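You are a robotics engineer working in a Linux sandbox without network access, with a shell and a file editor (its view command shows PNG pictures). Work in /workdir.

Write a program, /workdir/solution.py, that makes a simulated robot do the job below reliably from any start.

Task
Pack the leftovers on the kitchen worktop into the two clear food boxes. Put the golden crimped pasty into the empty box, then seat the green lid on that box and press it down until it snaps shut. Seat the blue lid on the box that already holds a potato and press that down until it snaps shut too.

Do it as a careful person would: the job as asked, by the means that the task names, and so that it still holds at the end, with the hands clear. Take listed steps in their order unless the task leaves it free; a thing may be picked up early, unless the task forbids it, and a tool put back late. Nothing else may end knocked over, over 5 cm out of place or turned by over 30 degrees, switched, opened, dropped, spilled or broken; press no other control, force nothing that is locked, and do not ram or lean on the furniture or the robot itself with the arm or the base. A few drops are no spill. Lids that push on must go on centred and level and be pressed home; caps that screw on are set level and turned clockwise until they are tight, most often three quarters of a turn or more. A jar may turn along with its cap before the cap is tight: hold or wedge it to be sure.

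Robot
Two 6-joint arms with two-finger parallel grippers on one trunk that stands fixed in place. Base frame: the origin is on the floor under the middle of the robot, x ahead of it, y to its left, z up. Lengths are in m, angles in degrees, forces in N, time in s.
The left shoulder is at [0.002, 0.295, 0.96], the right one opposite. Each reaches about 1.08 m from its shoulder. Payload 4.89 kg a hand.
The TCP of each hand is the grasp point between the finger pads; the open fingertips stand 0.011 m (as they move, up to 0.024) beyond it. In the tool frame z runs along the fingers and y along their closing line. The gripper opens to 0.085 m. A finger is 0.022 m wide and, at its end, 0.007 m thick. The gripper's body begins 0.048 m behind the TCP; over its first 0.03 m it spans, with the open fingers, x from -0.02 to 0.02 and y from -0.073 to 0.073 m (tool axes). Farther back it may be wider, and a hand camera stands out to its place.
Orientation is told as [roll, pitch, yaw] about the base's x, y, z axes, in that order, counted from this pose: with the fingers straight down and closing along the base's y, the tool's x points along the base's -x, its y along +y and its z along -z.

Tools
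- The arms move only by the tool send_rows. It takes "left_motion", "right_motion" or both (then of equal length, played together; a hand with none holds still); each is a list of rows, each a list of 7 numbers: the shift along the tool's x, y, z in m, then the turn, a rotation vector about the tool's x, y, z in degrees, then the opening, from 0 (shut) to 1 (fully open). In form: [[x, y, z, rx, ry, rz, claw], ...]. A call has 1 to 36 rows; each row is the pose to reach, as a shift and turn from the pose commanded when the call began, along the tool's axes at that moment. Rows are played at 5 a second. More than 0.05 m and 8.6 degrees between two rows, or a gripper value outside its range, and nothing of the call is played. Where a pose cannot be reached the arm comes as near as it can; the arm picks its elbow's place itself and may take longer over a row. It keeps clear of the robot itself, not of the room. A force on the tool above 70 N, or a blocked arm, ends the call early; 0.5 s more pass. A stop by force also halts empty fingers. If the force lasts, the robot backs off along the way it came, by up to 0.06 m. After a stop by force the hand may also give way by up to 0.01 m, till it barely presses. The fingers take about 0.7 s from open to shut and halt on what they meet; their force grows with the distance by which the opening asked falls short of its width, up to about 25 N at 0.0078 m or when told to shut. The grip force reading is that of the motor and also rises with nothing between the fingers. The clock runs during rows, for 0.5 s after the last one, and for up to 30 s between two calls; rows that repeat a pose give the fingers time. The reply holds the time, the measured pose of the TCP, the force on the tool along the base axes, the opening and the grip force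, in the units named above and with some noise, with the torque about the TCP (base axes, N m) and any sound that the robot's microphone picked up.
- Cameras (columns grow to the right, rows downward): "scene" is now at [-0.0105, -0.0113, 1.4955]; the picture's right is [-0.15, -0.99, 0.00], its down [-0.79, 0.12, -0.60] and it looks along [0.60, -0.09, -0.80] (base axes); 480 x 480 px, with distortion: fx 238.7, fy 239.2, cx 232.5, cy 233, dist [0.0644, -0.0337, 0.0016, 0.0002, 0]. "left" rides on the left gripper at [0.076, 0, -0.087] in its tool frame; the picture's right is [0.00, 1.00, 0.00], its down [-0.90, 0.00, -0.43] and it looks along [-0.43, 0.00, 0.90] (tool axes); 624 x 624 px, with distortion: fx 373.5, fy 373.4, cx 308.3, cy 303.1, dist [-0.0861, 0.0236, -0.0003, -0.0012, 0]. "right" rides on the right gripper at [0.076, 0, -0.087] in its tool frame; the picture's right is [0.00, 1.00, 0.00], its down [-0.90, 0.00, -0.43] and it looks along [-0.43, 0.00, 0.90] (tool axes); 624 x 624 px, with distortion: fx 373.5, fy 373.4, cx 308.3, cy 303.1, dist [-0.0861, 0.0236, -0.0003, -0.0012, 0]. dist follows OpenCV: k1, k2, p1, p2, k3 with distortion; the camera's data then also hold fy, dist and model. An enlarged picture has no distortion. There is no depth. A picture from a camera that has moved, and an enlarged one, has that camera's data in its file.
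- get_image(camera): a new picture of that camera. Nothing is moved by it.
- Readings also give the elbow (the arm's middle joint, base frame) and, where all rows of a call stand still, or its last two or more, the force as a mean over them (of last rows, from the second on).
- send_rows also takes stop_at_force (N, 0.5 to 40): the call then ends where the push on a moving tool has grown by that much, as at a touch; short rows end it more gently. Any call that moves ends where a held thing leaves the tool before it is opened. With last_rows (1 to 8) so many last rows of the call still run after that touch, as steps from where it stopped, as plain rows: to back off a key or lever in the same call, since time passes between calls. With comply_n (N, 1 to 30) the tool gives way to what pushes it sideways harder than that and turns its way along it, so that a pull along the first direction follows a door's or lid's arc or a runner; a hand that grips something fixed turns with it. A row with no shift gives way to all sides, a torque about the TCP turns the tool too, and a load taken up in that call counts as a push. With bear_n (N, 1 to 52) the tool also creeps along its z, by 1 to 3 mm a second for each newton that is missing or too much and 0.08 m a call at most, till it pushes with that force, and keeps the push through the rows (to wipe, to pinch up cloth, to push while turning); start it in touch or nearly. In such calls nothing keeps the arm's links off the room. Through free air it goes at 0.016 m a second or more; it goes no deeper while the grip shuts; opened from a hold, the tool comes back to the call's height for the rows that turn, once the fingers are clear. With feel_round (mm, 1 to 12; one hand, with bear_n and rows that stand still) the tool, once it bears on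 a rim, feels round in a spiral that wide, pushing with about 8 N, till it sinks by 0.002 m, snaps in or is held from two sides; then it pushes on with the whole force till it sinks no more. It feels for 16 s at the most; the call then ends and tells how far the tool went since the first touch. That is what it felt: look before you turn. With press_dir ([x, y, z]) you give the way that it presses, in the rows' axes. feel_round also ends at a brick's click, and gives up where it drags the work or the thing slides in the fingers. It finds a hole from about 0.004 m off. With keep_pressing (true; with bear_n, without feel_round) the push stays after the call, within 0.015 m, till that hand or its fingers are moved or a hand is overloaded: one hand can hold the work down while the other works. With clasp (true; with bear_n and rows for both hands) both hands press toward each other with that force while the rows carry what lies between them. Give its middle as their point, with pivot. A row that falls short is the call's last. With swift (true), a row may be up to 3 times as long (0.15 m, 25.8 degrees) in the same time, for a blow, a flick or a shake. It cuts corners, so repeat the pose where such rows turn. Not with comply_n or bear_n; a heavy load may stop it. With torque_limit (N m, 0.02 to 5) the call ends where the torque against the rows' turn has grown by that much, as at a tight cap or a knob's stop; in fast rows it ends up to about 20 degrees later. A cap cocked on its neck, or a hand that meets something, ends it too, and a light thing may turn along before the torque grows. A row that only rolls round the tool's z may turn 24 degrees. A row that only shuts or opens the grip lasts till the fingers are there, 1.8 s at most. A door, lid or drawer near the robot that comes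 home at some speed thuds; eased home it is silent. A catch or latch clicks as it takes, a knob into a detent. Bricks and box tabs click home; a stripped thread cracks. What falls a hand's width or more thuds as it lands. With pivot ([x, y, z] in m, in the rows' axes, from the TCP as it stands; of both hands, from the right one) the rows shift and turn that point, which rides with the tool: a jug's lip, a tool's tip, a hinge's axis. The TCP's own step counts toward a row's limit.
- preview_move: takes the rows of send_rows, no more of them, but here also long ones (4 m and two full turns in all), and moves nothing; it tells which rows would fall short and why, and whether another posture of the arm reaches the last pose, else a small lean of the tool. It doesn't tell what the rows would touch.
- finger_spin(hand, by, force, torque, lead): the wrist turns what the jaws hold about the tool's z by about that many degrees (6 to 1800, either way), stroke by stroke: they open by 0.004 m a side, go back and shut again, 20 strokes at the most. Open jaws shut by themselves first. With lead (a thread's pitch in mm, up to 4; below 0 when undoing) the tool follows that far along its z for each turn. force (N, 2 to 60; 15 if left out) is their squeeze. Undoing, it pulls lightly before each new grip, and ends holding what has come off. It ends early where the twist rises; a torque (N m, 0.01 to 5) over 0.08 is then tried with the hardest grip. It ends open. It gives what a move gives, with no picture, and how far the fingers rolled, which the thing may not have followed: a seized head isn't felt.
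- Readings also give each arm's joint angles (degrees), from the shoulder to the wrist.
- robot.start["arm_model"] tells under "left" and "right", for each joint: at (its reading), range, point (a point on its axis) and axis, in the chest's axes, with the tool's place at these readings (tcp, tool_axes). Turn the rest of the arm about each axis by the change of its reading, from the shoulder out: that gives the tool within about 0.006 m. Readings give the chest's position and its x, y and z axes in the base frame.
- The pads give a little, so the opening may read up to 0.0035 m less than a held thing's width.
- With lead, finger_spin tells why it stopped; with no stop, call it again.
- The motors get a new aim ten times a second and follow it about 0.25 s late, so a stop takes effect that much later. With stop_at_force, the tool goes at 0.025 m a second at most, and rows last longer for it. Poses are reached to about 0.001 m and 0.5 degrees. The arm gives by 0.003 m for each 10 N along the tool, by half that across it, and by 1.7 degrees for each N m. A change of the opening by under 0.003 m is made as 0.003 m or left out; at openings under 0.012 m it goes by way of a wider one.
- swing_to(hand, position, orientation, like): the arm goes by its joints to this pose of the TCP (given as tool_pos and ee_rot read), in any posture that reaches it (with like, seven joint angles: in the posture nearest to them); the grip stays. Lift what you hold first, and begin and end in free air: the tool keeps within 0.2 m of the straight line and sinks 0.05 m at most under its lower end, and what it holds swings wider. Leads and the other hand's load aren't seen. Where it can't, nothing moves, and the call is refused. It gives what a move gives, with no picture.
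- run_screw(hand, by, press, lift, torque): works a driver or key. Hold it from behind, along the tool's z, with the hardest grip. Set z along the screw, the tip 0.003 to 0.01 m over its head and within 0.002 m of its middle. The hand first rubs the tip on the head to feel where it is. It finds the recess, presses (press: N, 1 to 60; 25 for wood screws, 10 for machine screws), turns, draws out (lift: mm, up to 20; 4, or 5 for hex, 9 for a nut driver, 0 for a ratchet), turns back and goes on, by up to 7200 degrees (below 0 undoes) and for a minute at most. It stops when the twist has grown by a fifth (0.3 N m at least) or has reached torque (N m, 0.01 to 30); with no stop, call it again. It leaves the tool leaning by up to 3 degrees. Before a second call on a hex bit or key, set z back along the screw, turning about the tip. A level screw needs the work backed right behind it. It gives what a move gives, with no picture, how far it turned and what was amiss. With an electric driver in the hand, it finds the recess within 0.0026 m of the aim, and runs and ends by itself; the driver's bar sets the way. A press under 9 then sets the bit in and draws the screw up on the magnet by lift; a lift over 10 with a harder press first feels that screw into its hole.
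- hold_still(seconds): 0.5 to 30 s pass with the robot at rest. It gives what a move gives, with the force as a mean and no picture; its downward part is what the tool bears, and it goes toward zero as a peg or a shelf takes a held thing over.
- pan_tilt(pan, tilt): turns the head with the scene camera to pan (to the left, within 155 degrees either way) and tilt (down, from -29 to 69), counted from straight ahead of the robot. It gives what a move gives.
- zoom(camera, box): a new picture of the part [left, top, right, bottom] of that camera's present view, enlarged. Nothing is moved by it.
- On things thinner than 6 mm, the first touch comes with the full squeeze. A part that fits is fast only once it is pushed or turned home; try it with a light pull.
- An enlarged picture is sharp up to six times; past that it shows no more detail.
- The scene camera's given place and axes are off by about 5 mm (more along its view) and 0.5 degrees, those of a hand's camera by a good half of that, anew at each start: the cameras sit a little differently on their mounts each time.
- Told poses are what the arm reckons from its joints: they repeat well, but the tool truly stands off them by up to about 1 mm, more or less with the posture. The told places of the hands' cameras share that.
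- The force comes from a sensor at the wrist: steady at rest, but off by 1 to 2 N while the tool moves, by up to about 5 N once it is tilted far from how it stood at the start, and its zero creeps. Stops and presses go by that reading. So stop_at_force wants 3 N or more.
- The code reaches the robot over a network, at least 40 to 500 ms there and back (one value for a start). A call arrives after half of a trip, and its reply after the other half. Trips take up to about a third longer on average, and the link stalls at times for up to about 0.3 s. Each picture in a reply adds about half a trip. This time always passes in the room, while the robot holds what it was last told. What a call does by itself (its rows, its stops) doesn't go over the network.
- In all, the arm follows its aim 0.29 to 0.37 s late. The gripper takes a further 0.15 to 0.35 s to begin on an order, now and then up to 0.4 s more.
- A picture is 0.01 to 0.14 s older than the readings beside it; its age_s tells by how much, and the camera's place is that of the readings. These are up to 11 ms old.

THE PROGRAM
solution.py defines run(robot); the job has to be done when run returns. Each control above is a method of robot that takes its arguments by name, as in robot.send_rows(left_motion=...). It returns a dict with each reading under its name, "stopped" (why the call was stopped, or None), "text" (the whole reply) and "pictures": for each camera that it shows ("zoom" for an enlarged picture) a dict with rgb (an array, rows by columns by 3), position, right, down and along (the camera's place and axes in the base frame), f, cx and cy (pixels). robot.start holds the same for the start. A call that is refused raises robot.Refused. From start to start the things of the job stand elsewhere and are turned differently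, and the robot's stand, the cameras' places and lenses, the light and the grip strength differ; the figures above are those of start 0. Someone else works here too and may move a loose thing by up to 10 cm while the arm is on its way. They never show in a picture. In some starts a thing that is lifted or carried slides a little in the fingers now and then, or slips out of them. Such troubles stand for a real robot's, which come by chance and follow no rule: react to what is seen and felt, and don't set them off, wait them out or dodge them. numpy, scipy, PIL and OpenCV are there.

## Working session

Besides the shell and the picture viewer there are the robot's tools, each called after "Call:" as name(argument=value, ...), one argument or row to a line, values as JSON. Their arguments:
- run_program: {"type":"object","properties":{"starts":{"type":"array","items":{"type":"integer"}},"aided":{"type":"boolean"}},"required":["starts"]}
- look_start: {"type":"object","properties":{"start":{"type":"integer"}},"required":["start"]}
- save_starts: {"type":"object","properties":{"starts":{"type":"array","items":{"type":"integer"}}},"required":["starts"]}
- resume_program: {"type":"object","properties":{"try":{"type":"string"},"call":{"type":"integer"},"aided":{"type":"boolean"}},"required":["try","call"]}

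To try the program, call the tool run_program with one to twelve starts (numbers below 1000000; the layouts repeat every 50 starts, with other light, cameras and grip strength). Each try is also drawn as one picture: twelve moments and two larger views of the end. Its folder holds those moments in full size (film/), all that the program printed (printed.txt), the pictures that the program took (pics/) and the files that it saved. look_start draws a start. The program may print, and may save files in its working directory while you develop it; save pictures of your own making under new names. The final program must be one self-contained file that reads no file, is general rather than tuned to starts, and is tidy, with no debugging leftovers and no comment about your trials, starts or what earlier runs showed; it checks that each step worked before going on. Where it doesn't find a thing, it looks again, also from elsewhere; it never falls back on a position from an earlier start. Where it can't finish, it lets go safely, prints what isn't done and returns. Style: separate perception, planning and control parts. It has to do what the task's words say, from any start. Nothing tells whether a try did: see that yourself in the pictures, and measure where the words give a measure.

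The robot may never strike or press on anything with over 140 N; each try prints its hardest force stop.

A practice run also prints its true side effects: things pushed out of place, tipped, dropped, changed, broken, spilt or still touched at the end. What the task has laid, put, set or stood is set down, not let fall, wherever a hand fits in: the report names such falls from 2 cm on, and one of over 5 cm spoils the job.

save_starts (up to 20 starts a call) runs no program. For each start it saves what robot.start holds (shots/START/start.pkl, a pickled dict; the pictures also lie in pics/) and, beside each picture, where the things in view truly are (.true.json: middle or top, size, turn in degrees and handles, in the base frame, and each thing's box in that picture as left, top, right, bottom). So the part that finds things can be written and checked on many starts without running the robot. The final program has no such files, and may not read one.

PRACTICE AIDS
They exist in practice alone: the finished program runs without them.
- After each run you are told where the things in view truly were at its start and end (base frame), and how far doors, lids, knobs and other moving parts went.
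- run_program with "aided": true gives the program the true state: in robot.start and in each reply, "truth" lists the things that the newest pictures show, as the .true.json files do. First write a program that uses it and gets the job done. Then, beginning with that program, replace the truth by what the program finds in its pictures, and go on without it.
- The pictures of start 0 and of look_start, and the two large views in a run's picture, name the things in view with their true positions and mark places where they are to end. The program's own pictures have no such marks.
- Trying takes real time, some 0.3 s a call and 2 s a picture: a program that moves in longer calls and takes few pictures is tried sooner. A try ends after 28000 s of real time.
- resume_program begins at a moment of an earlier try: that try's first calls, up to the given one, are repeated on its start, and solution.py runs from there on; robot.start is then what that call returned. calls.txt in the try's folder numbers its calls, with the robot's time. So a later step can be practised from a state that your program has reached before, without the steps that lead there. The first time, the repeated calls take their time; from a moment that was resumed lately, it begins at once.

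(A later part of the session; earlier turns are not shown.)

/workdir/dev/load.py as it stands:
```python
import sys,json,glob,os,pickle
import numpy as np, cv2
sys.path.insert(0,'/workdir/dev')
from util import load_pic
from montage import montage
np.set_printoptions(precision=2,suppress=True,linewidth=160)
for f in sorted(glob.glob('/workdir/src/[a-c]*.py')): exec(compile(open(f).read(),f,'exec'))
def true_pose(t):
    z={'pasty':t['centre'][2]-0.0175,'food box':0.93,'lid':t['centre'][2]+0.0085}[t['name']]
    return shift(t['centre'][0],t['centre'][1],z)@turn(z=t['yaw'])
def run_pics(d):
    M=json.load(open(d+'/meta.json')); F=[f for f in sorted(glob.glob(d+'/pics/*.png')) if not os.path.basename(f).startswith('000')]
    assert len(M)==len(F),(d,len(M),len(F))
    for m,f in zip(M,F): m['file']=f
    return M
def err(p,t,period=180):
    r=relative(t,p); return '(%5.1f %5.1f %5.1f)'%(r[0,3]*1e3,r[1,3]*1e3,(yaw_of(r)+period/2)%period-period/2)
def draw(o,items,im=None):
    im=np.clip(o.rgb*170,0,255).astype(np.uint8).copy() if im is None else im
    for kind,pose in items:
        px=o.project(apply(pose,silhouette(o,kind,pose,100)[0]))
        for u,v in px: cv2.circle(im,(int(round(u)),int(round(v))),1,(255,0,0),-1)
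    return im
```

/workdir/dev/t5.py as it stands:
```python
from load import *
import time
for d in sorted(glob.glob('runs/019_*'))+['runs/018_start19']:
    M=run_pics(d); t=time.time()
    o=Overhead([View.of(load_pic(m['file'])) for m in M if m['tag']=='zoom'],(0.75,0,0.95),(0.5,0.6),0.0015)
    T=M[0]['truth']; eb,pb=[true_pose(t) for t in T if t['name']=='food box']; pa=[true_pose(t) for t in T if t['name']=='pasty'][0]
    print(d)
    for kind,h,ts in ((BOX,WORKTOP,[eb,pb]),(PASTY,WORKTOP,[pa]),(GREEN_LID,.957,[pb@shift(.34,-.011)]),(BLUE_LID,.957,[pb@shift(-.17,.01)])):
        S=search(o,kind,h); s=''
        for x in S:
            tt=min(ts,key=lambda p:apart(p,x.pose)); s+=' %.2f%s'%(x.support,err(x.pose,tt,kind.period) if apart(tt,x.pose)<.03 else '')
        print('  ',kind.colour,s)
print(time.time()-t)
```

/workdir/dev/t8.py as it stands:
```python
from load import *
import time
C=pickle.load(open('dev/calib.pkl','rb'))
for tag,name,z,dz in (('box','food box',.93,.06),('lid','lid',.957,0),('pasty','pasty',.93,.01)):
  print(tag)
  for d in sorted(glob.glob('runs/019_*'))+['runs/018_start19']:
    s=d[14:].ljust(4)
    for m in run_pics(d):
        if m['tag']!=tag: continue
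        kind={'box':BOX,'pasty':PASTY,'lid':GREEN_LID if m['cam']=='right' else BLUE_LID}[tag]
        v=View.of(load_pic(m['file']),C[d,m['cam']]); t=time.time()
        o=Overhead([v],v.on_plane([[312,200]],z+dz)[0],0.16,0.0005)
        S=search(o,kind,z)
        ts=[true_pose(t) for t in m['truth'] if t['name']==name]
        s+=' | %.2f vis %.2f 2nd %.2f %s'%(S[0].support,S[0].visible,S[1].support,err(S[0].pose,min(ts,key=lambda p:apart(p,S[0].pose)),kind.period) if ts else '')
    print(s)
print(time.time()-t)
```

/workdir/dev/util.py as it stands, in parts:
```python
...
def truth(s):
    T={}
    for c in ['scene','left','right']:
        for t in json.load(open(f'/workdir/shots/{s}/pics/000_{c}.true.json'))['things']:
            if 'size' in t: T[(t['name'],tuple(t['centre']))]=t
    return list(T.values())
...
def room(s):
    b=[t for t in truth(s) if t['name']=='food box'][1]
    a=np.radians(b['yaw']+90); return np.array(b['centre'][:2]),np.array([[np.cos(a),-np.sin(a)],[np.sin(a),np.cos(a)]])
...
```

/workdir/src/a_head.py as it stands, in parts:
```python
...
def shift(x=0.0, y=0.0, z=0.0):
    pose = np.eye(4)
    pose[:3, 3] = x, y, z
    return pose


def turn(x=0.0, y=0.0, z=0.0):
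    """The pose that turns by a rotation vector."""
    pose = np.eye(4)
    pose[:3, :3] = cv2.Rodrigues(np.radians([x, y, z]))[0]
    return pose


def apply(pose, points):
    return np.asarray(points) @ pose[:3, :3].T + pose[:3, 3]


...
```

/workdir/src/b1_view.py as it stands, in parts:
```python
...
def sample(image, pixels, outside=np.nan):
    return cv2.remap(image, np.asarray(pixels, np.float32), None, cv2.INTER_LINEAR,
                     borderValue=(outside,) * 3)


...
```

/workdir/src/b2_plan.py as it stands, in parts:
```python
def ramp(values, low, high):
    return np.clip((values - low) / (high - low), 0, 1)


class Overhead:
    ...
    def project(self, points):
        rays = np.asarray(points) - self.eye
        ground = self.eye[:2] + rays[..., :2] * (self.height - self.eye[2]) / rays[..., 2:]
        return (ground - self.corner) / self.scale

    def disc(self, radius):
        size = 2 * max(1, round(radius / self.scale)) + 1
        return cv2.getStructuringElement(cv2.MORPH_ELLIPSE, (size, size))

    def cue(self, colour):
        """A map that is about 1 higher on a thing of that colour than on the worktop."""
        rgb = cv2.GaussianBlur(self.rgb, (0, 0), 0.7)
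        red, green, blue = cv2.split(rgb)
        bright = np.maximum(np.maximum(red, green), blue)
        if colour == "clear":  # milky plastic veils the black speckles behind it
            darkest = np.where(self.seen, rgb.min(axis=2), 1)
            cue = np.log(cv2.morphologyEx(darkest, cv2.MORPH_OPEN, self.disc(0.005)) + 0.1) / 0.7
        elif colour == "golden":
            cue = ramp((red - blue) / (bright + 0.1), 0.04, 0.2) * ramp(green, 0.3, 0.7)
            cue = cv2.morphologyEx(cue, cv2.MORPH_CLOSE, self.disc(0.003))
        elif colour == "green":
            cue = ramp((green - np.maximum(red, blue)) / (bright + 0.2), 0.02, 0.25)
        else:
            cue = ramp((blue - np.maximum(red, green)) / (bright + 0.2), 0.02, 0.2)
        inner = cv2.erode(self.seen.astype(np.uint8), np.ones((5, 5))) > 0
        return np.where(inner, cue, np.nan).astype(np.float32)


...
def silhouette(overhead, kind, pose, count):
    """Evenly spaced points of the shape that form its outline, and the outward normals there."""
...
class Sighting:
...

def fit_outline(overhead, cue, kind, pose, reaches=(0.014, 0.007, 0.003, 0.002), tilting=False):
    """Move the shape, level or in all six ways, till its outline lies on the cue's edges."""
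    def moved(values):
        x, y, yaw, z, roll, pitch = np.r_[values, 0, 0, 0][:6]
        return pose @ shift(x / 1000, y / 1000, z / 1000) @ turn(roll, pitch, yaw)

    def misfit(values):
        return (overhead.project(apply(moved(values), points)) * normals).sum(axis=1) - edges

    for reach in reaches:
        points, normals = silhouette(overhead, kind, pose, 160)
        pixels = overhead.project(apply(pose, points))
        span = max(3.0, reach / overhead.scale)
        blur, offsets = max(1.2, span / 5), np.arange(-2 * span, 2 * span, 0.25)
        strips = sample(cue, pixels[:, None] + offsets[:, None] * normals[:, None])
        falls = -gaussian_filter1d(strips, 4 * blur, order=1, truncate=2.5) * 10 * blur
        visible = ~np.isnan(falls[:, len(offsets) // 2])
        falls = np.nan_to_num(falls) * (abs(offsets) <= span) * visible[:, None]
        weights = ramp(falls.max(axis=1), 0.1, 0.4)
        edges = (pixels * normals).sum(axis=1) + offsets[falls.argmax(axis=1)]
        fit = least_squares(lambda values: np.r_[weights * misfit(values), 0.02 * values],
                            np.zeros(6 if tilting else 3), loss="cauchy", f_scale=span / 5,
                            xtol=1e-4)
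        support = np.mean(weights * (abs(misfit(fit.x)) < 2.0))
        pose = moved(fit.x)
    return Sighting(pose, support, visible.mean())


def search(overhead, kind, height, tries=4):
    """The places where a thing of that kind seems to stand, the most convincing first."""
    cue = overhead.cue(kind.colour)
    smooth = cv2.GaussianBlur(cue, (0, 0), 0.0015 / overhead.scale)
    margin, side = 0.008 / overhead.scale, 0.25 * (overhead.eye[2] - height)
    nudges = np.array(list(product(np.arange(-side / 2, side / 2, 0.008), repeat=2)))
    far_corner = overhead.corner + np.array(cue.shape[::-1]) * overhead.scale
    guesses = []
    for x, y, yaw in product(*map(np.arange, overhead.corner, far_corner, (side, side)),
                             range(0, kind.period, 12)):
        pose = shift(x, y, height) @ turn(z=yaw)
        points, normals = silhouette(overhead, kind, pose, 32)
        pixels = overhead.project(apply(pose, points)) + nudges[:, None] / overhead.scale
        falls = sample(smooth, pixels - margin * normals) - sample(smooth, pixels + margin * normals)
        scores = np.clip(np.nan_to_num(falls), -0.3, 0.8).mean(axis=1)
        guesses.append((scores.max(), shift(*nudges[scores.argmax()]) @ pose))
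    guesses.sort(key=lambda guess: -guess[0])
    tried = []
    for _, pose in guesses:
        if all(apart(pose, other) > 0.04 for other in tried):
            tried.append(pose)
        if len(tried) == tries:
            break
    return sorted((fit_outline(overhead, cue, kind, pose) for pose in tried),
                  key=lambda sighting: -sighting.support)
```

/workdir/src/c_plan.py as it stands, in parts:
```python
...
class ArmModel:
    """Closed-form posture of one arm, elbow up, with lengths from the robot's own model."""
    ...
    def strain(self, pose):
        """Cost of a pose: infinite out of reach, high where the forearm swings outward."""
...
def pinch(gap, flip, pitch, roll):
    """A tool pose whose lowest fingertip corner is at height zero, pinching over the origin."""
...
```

View /workdir/view/m.png

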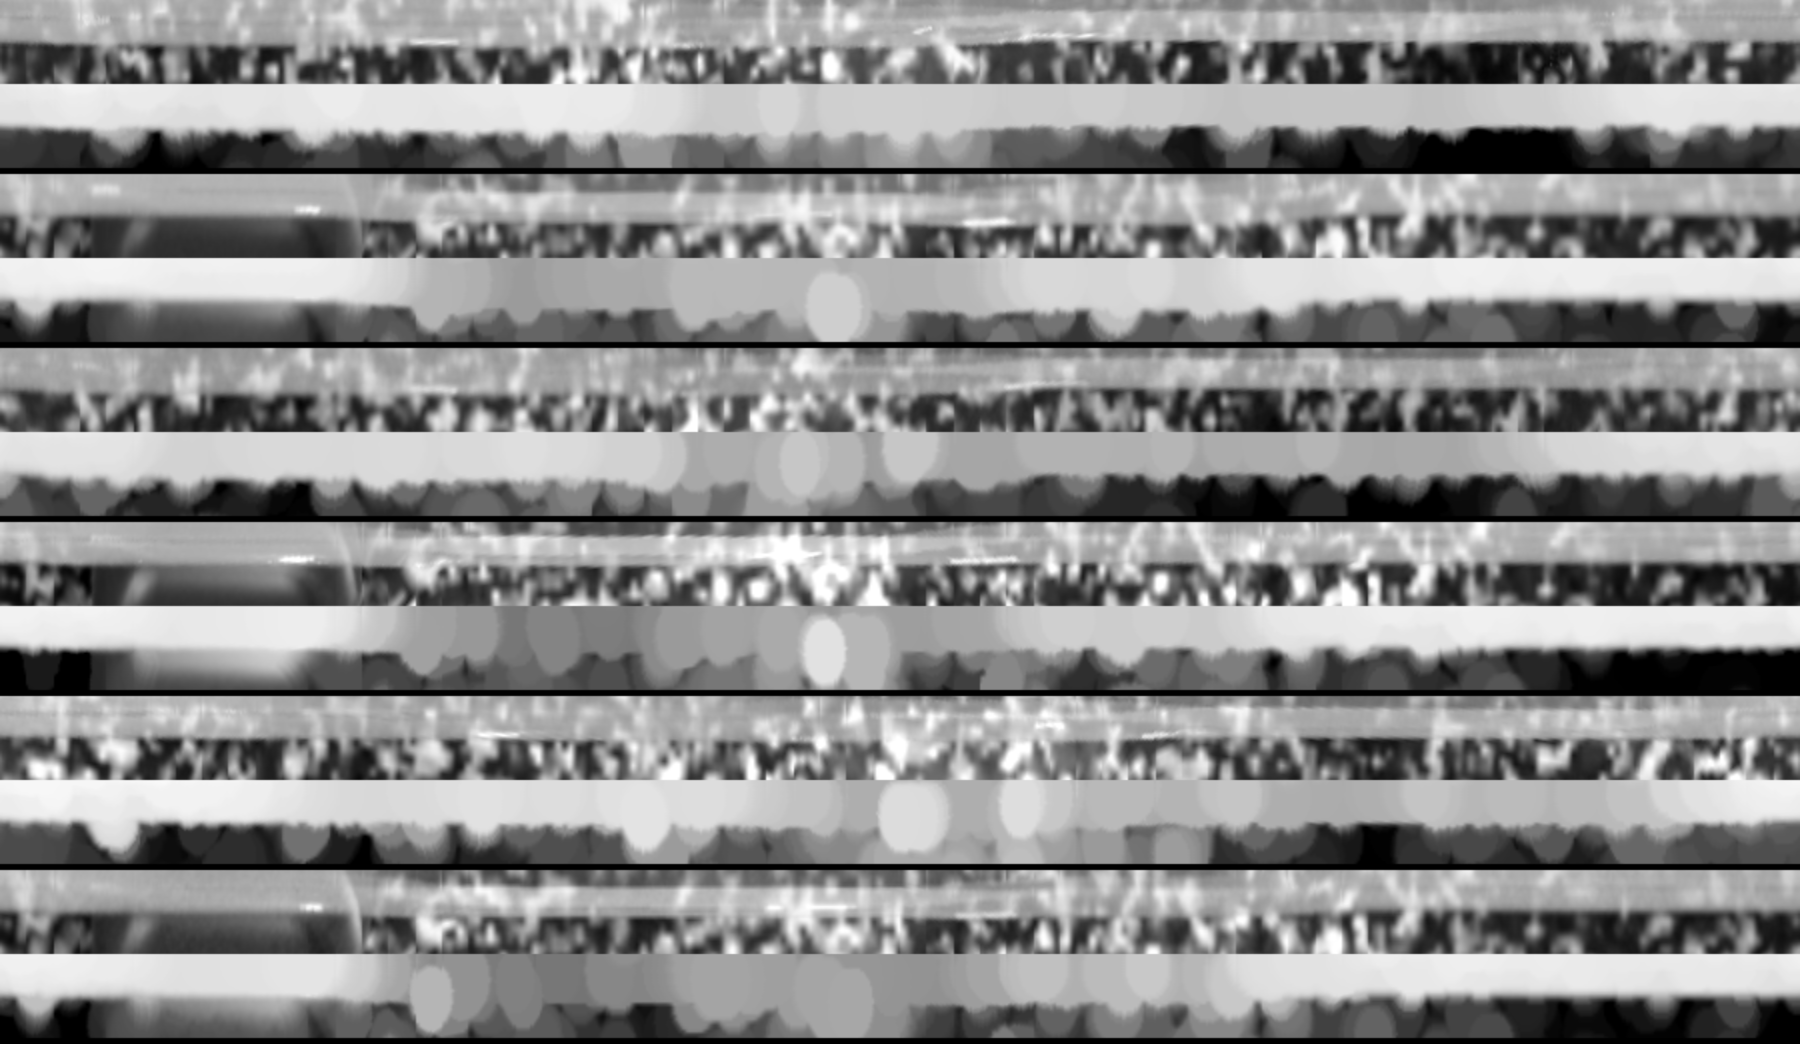

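```bash
cd /workdir && python3 - <<'E'
s=open('src/b2_plan.py').read()
s=s.replace('''            darkest = np.where(self.seen, rgb.min(axis=2), 1)
            cue = np.log(cv2.morphologyEx(darkest, cv2.MORPH_OPEN, self.disc(0.005)) + 0.1) / 0.7
''','''            cue = 3.0 * np.sqrt(rgb.min(axis=2) + 0.1)
''')
a=s.index('def fit_outline'); b=s.index('def search')
s=s[:a]+'''def fit_outline(overhead, cue, kind, pose, tilting=False):
    """Move the shape, level or in all six ways, till its outline lies on the cue's edges."""
    def moved(values):
        x, y, yaw, z, roll, pitch = np.r_[values[1:], 0, 0, 0][:6]
        return pose @ shift(x / 1000, y / 1000, z / 1000) @ turn(roll, pitch, yaw)

    def misfit(values):
        travelled = (overhead.project(apply(moved(values), points)) - pixels) * normals
        return travelled.sum(axis=2).mean(axis=1) + values[0] - edges

    for reach in (0.014, 0.007, 0.004, 0.0025):
        points, normals = (part.reshape(64, 8, -1) for part in silhouette(overhead, kind, pose, 512))
        pixels = overhead.project(apply(pose, points))
        span = max(3.0, reach / overhead.scale)
        edges, weights, visible = falling_edges(cue, pixels, normals, span)
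        fit = least_squares(lambda values: np.r_[weights * misfit(values), 0.02 * values[1:]],
                            np.zeros(7 if tilting else 4), loss="cauchy", f_scale=span / 5,
                            xtol=1e-4, bounds=np.outer([-1, 1], [2.5, *[40] * (6 if tilting else 3)]))
        support = np.mean(weights * (abs(misfit(fit.x)) < 2.0))
        pose = moved(fit.x)
    DEBUG['swell']=fit.x[0]
    return Sighting(pose, support, visible.mean())


def falling_edges(cue, pixels, normals, span):
    """For each piece of an outline: how far out the cue falls, how clearly, and if it is seen."""
    blur, offsets = max(1.2, span / 5), np.arange(-2 * span, 2 * span, 0.25)
    across = pixels.reshape(-1, 1, 2) + offsets[:, None] * normals.reshape(-1, 1, 2)
    strips = sample(cue, across).reshape(*pixels.shape[:2], -1).min(axis=1)
    falls = -gaussian_filter1d(strips, 4 * blur, order=1, truncate=2.5) * 10 * blur
    visible = ~np.isnan(falls[:, len(offsets) // 2])
    falls = np.nan_to_num(falls) * (abs(offsets) <= span) * visible[:, None]
    return offsets[falls.argmax(axis=1)], ramp(falls.max(axis=1), 0.1, 0.4), visible


'''+s[b:]
s=s.replace('''    smooth = cv2.GaussianBlur(cue, (0, 0), 0.0015 / overhead.scale)
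''','''    smooth = cv2.morphologyEx(np.nan_to_num(cue, nan=9.0), cv2.MORPH_OPEN, overhead.disc(0.005))
    smooth[np.isnan(cue)] = np.nan
''')
open('src/b2_plan.py','w').write(s)
s=open('dev/t8.py').read().replace("        ts=[","        fit_outline(o,o.cue(kind.colour),kind,S[0].pose); s+=' sw%4.1f'%DEBUG['swell']\n        ts=["); open('dev/t8.py','w').write(s)
E
python3 dev/t5.py | sed 's/([^)]*)/*/g' | paste - - - - - ; python3 dev/t8.py
```

```text
runs/019_start111	   clear  0.91* 0.86* 0.55 0.37	   golden  0.97* 0.58 0.50 0.43	   green  1.00* 0.44* 0.33 0.30	   blue  0.87* 0.32 0.30 0.22
runs/019_start13	   clear  0.95* 0.82* 0.53 0.47	   golden  0.89* 0.58 0.58 0.51	   green  0.98* 0.31 0.30 0.19	   blue  0.75 0.38* 0.27 0.26
runs/019_start15	   clear  0.91* 0.87* 0.46 0.42	   golden  0.98* 0.55 0.49 0.42	   green  1.00* 0.42 0.34 0.31	   blue  0.88* 0.43* 0.31 0.30
runs/019_start21	   clear  0.98* 0.89* 0.52 0.40	   golden  0.94* 0.57 0.55 0.43	   green  1.00* 0.32 0.31 0.30	   blue  0.88* 0.55* 0.33 0.14
runs/019_start26	   clear  0.92* 0.88* 0.50 0.39	   golden  0.75* 0.55 0.52 0.42	   green  1.00* 0.33 0.31 0.28	   blue  0.88* 0.36 0.32 0.31
runs/019_start3	   clear  0.95* 0.85* 0.43 0.29	   golden  0.86* 0.56 0.54 0.41	   green  1.00* 0.34 0.32 0.31	   blue  0.84* 0.38 0.33 0.29
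runs/019_start30	   clear  0.97* 0.93* 0.55 0.48	   golden  0.89* 0.59 0.47 0.39	   green  1.00* 0.34 0.33 0.31	   blue  0.87* 0.42* 0.33 0.28
runs/019_start4	   clear  0.91* 0.78* 0.36 0.27	   golden  0.79* 0.53 0.51 0.50	   green  1.00* 0.34 0.32 0.31	   blue  0.84* 0.32 0.31 0.24
runs/019_start58	   clear  0.86* 0.76* 0.52 0.44	   golden  0.73* 0.52 0.48 0.47	   green  1.00* 0.44* 0.34 0.30	   blue  0.88* 0.41* 0.33 0.33
runs/019_start7	   clear  0.91* 0.91* 0.33 0.23	   golden  0.94* 0.51 0.44 0.41	   green  1.00* 0.52* 0.30 0.30	   blue  0.86* 0.32 0.32 0.27
runs/018_start19	   clear  0.94* 0.81* 0.43 0.42	   golden  0.60 0.55 0.54 0.49	   green  1.00* 0.45* 0.32 0.32	   blue  0.87* 0.31 0.27 0.26
2.647594690322876				
box
111  sw 0.7 | 1.00 vis 1.00 2nd 0.36 (  0.5   1.0  -0.2) sw 1.3 | 0.95 vis 1.00 2nd 0.29 ( -0.1  -0.3  -0.0)
13   sw 0.2 | 0.42 vis 0.42 2nd 0.24 (  0.6  -0.2  -0.0) sw 0.1 | 0.97 vis 1.00 2nd 0.27 ( -0.2  -0.4   0.1)
15   sw 0.8 | 0.97 vis 1.00 2nd 0.50 (  0.0  -0.6  -0.4) sw 0.3 | 0.91 vis 1.00 2nd 0.32 (  0.5   0.6   0.3)
21   sw-0.2 | 0.93 vis 1.00 2nd 0.40 (  0.2  -0.8   0.2) sw-0.0 | 0.93 vis 1.00 2nd 0.52 ( -0.1  -0.1  -0.1)
26   sw 1.0 | 0.44 vis 0.48 2nd 0.23 ( -0.3  -0.1   0.3) sw-0.1 | 0.90 vis 1.00 2nd 0.27 (  0.5  -0.5   0.0)
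3    sw 0.6 | 0.91 vis 1.00 2nd 0.47 (  0.1  -0.5  -0.4) sw 0.1 | 0.93 vis 1.00 2nd 0.31 (  0.1  -0.7  -0.5)
30   sw 0.5 | 0.96 vis 1.00 2nd 0.38 (  0.3   0.6   0.0) sw 0.4 | 0.90 vis 1.00 2nd 0.31 (  0.2  -0.2   0.2)
4    sw 1.0 | 0.93 vis 1.00 2nd 0.32 ( -0.3   0.8  -0.1) sw 1.0 | 0.55 vis 0.69 2nd 0.39 ( -0.0  -0.8   0.4)
58   sw 0.8 | 0.91 vis 1.00 2nd 0.42 ( -0.4   0.3  -0.3) sw 0.1 | 0.94 vis 1.00 2nd 0.34 (  0.3  -0.6   0.4)
7    sw 0.3 | 0.94 vis 1.00 2nd 0.27 ( -0.3  -0.7  -0.1) sw 0.8 | 0.90 vis 1.00 2nd 0.29 ( -0.3   0.2  -0.4)
19   sw 1.3 | 0.99 vis 1.00 2nd 0.43 (  0.5   0.1  -0.2) sw-0.1 | 0.94 vis 1.00 2nd 0.41 (  0.0   0.5   0.3)
lid
111  sw 0.1 | 0.95 vis 1.00 2nd 0.44 (  0.3  -0.9   0.1) sw 1.3 | 0.97 vis 1.00 2nd 0.44 ( -0.4  -1.1   0.0)
13   sw-0.4 | 0.94 vis 1.00 2nd 0.41 (  0.4  -0.3  -0.0) sw 0.8 | 0.92 vis 0.95 2nd 0.42 ( -0.0  -1.1  -0.0)
15   sw 0.2 | 0.94 vis 1.00 2nd 0.44 (  0.5   0.1   0.2) sw 0.3 | 0.97 vis 1.00 2nd 0.44 (  0.3   0.8   0.3)
21   sw 0.3 | 0.94 vis 1.00 2nd 0.45 (  1.0  -1.0   0.3) sw 0.0 | 0.95 vis 1.00 2nd 0.42 (  0.4   0.1   0.2)
26   sw 0.2 | 0.95 vis 1.00 2nd 0.47 ( -0.4  -0.1   0.1) sw 0.2 | 0.95 vis 1.00 2nd 0.44 (  0.5  -0.2   0.1)
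3    sw-0.0 | 0.94 vis 1.00 2nd 0.42 (  0.6  -0.9  -0.3) sw 0.3 | 1.00 vis 1.00 2nd 0.44 ( -0.2  -0.3  -0.6)
30   sw 0.0 | 0.94 vis 1.00 2nd 0.47 ( -0.5  -0.5   0.2) sw 0.1 | 1.00 vis 1.00 2nd 0.47 (  1.0  -1.0   0.2)
4    sw 0.4 | 0.95 vis 1.00 2nd 0.47 (  0.5  -0.4   0.1) sw 1.0 | 1.00 vis 1.00 2nd 0.50 ( -1.0   0.1  -0.1)
58   sw-0.1 | 0.94 vis 1.00 2nd 0.44 (  0.4  -0.2   0.1) sw 0.3 | 1.00 vis 1.00 2nd 0.45 (  0.1   0.0   0.3)
7    sw-0.3 | 0.94 vis 1.00 2nd 0.42 (  0.1   0.1  -0.0) sw 0.7 | 1.00 vis 1.00 2nd 0.42 ( -0.1   0.1  -0.3)
19   sw 0.5 | 0.94 vis 1.00 2nd 0.47 (  0.2  -0.6   0.3) sw 0.1 | 1.00 vis 1.00 2nd 0.41 (  0.4   0.3   0.2)
pasty
111  sw 0.4 | 0.70 vis 1.00 2nd 0.18 ( -0.2  -1.9   0.2)
13   sw-1.0 | 0.62 vis 1.00 2nd 0.29 (  0.7  -1.2  -0.6)
15   sw 0.2 | 0.70 vis 1.00 2nd 0.20 ( -1.7  -1.6   0.7)
21   sw-1.5 | 0.72 vis 1.00 2nd 0.23 (  0.3  -0.8   0.0)
26   sw-0.3 | 0.72 vis 1.00 2nd 0.25 ( -0.1  -0.8  -0.3)
3    sw-0.9 | 0.73 vis 1.00 2nd 0.23 ( -0.2   0.1  -0.3)
30   sw-1.0 | 0.73 vis 1.00 2nd 0.18 (  1.4  -0.1  -0.2)
4    sw 0.4 | 0.80 vis 1.00 2nd 0.23 (  0.5  -0.4  -0.1)
58   sw 0.1 | 0.73 vis 1.00 2nd 0.17 (  0.0  -0.5  -0.1)
7    sw-0.4 | 0.70 vis 1.00 2nd 0.19 (  0.8  -0.8  -0.1)
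19   sw-0.1 | 0.65 vis 1.00 2nd 0.22 (  0.7   0.3  -0.6)
0.4963841438293457
```

```bash
cd /workdir
cat > dev/t10.py <<'E'
from load import *
from util import truth,room
for s in range(35):
    st=pickle.load(open(f'shots/{s}/start.pkl','rb')); T=truth(s)
    ms=[ArmModel(st['arm_model'][k],st['chest position']) for k in('left','right')]
    pa=[true_pose(t) for t in T if t['name']=='pasty']; bs=[true_pose(t) for t in T if t['name']=='food box']
    if not pa or len(bs)<2: print(s,'missing'); continue
    pa=pa[0]; o,A=room(s)
    def need(roll):
        for p in range(0,61,5):
            for sg,fl,m,r in product((1,-1),(0,180),ms,roll):
                g=pa@pinch(.07,fl,sg*p,r)
                if np.isfinite(m.strain(g)) and np.isfinite(m.strain(shift(z=.04)@g)): return p
    pts=apply(pa,[[x,y,0] for x in(-.02,0,.02) for y in(-.073,.073)])
    def d_box(b):
        q=abs(apply(np.linalg.inv(b),pts)[:,:2])-[.055,.019]; return (np.linalg.norm(q.clip(0),axis=1)-.026).min()
    dt=np.linalg.norm(pts[:,:2]-(o+A@[.37,.17]),axis=1).min()-.03; dp=np.linalg.norm(pts[:,:2]-(o+A@[.19,.22]),axis=1).min()-.035
    dpan=np.linalg.norm(bs[0][:2,3]-(o+A@[.18,-.54]))-.09
    print(s,pa[:2,3],'pitch',need([0]),need([-8,0,8]),'clear box %.3f %.3f timer %.3f potato %.3f | box-pan %.2f'%(d_box(bs[0]),d_box(bs[1]),dt,dp,dpan))
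E
python3 dev/t10.py
```

```text
0 [0.74 0.05] pitch 0 0 clear box 0.128 0.164 timer 0.117 potato 0.101 | box-pan 0.28
1 [0.88 0.1 ] pitch 5 0 clear box 0.097 0.277 timer 0.173 potato 0.248 | box-pan 0.26
2 [0.83 0.14] pitch 0 0 clear box 0.051 0.198 timer 0.124 potato 0.152 | box-pan 0.36
3 [0.89 0.08] pitch 15 0 clear box 0.191 0.252 timer 0.204 potato 0.275 | box-pan 0.15
4 [ 0.92 -0.05] pitch 15 15 clear box 0.061 0.336 timer 0.205 potato 0.315 | box-pan 0.38
5 [0.85 0.03] pitch 5 0 clear box 0.177 0.287 timer 0.185 potato 0.315 | box-pan 0.12
6 [0.67 0.19] pitch 0 0 clear box 0.120 0.038 timer 0.172 potato 0.134 | box-pan 0.25
7 [0.63 0.16] pitch 0 0 clear box 0.096 0.086 timer 0.125 potato 0.086 | box-pan 0.27
8 [ 0.89 -0.24] pitch 0 0 clear box 0.022 0.339 timer 0.333 potato 0.410 | box-pan 0.23
9 [ 0.73 -0.03] pitch 0 0 clear box 0.048 0.173 timer 0.248 potato 0.279 | box-pan 0.29
10 [0.71 0.13] pitch 0 0 clear box 0.094 0.100 timer 0.192 potato 0.133 | box-pan 0.19
11 [0.67 0.07] pitch 0 0 clear box 0.117 0.060 timer 0.202 potato 0.202 | box-pan 0.18
12 [0.77 0.07] pitch 0 0 clear box 0.147 0.165 timer 0.130 potato 0.127 | box-pan 0.16
13 [ 1.02 -0.27] pitch None 45 clear box 0.116 0.258 timer 0.313 potato 0.391 | box-pan 0.29
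14 [0.68 0.2 ] pitch 0 0 clear box 0.243 0.129 timer 0.127 potato 0.036 | box-pan 0.14
15 [0.88 0.01] pitch 20 5 clear box 0.192 0.252 timer 0.120 potato 0.181 | box-pan 0.21
16 [0.64 0.03] pitch 0 0 clear box 0.061 0.138 timer 0.249 potato 0.247 | box-pan 0.14
17 [0.66 0.07] pitch 0 0 clear box 0.065 0.102 timer 0.227 potato 0.237 | box-pan 0.14
18 [ 0.79 -0.03] pitch 0 0 clear box 0.064 0.202 timer 0.201 potato 0.301 | box-pan 0.17
19 [ 0.68 -0.01] pitch 0 0 clear box -0.011 0.084 timer 0.298 potato 0.309 | box-pan 0.29
20 [0.74 0.  ] pitch 0 0 clear box 0.046 0.129 timer 0.291 potato 0.284 | box-pan 0.29
21 [0.88 0.04] pitch 15 5 clear box 0.137 0.299 timer 0.284 potato 0.362 | box-pan 0.47
22 [0.64 0.08] pitch 0 0 clear box 0.154 0.027 timer 0.193 potato 0.186 | box-pan 0.18
23 [0.7  0.14] pitch 0 0 clear box 0.147 0.132 timer 0.113 potato 0.079 | box-pan 0.18
24 [0.71 0.13] pitch 0 0 clear box 0.169 0.084 timer 0.083 potato 0.063 | box-pan 0.27
25 [ 0.86 -0.08] pitch 0 0 clear box 0.229 0.277 timer 0.177 potato 0.264 | box-pan 0.31
26 [ 0.78 -0.21] pitch 0 0 clear box 0.057 0.267 timer 0.324 potato 0.376 | box-pan 0.35
27 [0.81 0.23] pitch 0 0 clear box 0.184 0.186 timer 0.088 potato 0.191 | box-pan 0.18
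28 [0.74 0.13] pitch 0 0 clear box 0.205 0.100 timer 0.128 potato 0.081 | box-pan 0.20
29 [0.81 0.03] pitch 0 0 clear box 0.113 0.230 timer 0.119 potato 0.186 | box-pan 0.27
30 [0.95 0.17] pitch 35 10 clear box 0.306 0.323 timer 0.094 potato 0.230 | box-pan 0.16
31 [ 0.82 -0.26] pitch 0 0 clear box 0.154 0.331 timer 0.341 potato 0.413 | box-pan 0.28
32 [ 0.74 -0.13] pitch 0 0 clear box 0.136 0.258 timer 0.408 potato 0.432 | box-pan 0.30
33 [0.82 0.25] pitch 0 0 clear box 0.222 0.233 timer 0.051 potato 0.156 | box-pan 0.31
34 [ 0.69 -0.09] pitch 0 0 clear box 0.011 0.146 timer 0.265 potato 0.265 | box-pan 0.46
```

```bash
cd /workdir && grep -h -i -E "press|snap|touch" runs/01[0-7]_start0/printed.txt | cut -c1-170 | head -40; grep -h -E "gap|grip" runs/01[4-7]_start0/printed.txt | cut -c1-170 | head -20
```

```text
r t 12.9 pos [ 0.5769 -0.131   0.9589] rot [  0.   0. -94.] F [-0.4 -0.2  1.3] M [ 0.02 -0.09 -0.01] gap 0.0 g 14.9 stop stopped in row 9 (right hand): TOUCH 
r t 43.5 pos [ 0.5765 -0.131   1.0082] rot [  0.1   0.1 -93.8] F [-0.4 -0.3 -0.8] M [ 0.05 -0.06  0.01] gap 0.0691 g 2.7 stop stopped in row 11 (right hand): TOUCH {'the 
r t 46.9 pos [ 0.5785 -0.1328  1.0021] rot [ 20.    0.1 -94.1] F [ 0.  -0.7 -0.8] M [0.09 0.06 0.04] gap 0.0691 g 3.0 stop stopped in row 16 (right hand): TOUCH {'the lef
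r t 97.2 pos [ 0.5305 -0.1246  1.0203] rot [ -0.2   0.1 -97. ] F [-1.5 -0.9  1.6] M [ 0.02 -0.02 -0.02] gap 0.0121 g 15.5 stop stopped in row 17 (right hand): TOUCH {'the
r t 107.1 pos [ 0.5717 -0.1303  1.0202] rot [ -0.3   0.2 -97. ] F [-1.2 -0.7  1.7] M [ 0.07 -0.02  0.01] gap 0.0 g 14.8 stop stopped in row 18 (right hand): TOUCH {'the l
r t 112.5 pos [ 0.5721 -0.1298  1.0188] rot [  0.3   0.3 -97.1] F [-1.4 -1.1  2.5] M [ 0.   -0.04 -0.01] gap 0.0 g 14.9 stop stopped in row 22 (right hand): TOUCH {'the l
r t 84.8 pos [ 0.4063 -0.2841  0.978 ] rot [  0.4   0.1 -94.1] F [-0.3 -0.1  0.6] M [ 0.   -0.11  0.04] gap 0.0121 g 16.0 stop  {'the left forearm leant on something, up 
r t 91.1 pos [ 0.53   -0.1243  1.0477] rot [ -0.2   0.2 -97. ] F [-0.6 -0.5  0. ] M [ 0.06 -0.05  0.01] gap 0.0121 g 15.4 stop  {'the left forearm leant on something, up 
r t 97.2 pos [ 0.5305 -0.1246  1.0203] rot [ -0.2   0.1 -97. ] F [-1.5 -0.9  1.6] M [ 0.02 -0.02 -0.02] gap 0.0121 g 15.5 stop stopped in row 17 (right hand): TOUCH {'the
r t 107.1 pos [ 0.5717 -0.1303  1.0202] rot [ -0.3   0.2 -97. ] F [-1.2 -0.7  1.7] M [ 0.07 -0.02  0.01] gap 0.0 g 14.8 stop stopped in row 18 (right hand): TOUCH {'the l
r t 112.5 pos [ 0.5721 -0.1298  1.0188] rot [  0.3   0.3 -97.1] F [-1.4 -1.1  2.5] M [ 0.   -0.04 -0.01] gap 0.0 g 14.9 stop stopped in row 22 (right hand): TOUCH {'the l
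left_finger_gap: 0.0851
right_finger_gap: 0.0691
right_finger_gap: 0.0691
l t 17.4 pos [0.3604 0.3568 1.2439] rot [-0.2  0.   9.6] F [-0.3  0.6 -0.4] M [-0.08 -0.04  0.02] gap 0.0851 g 0.0 stop stopped in row 2 (left hand): the arm was blocked 
r t 8.8 pos [ 0.3299 -0.0999  1.5502] rot [ -0.5 -60.2  95.2] F [-0.9  1.5 -3. ] M [ 0.25  0.   -0.06] gap 0.0851 g 0.0 stop  
```

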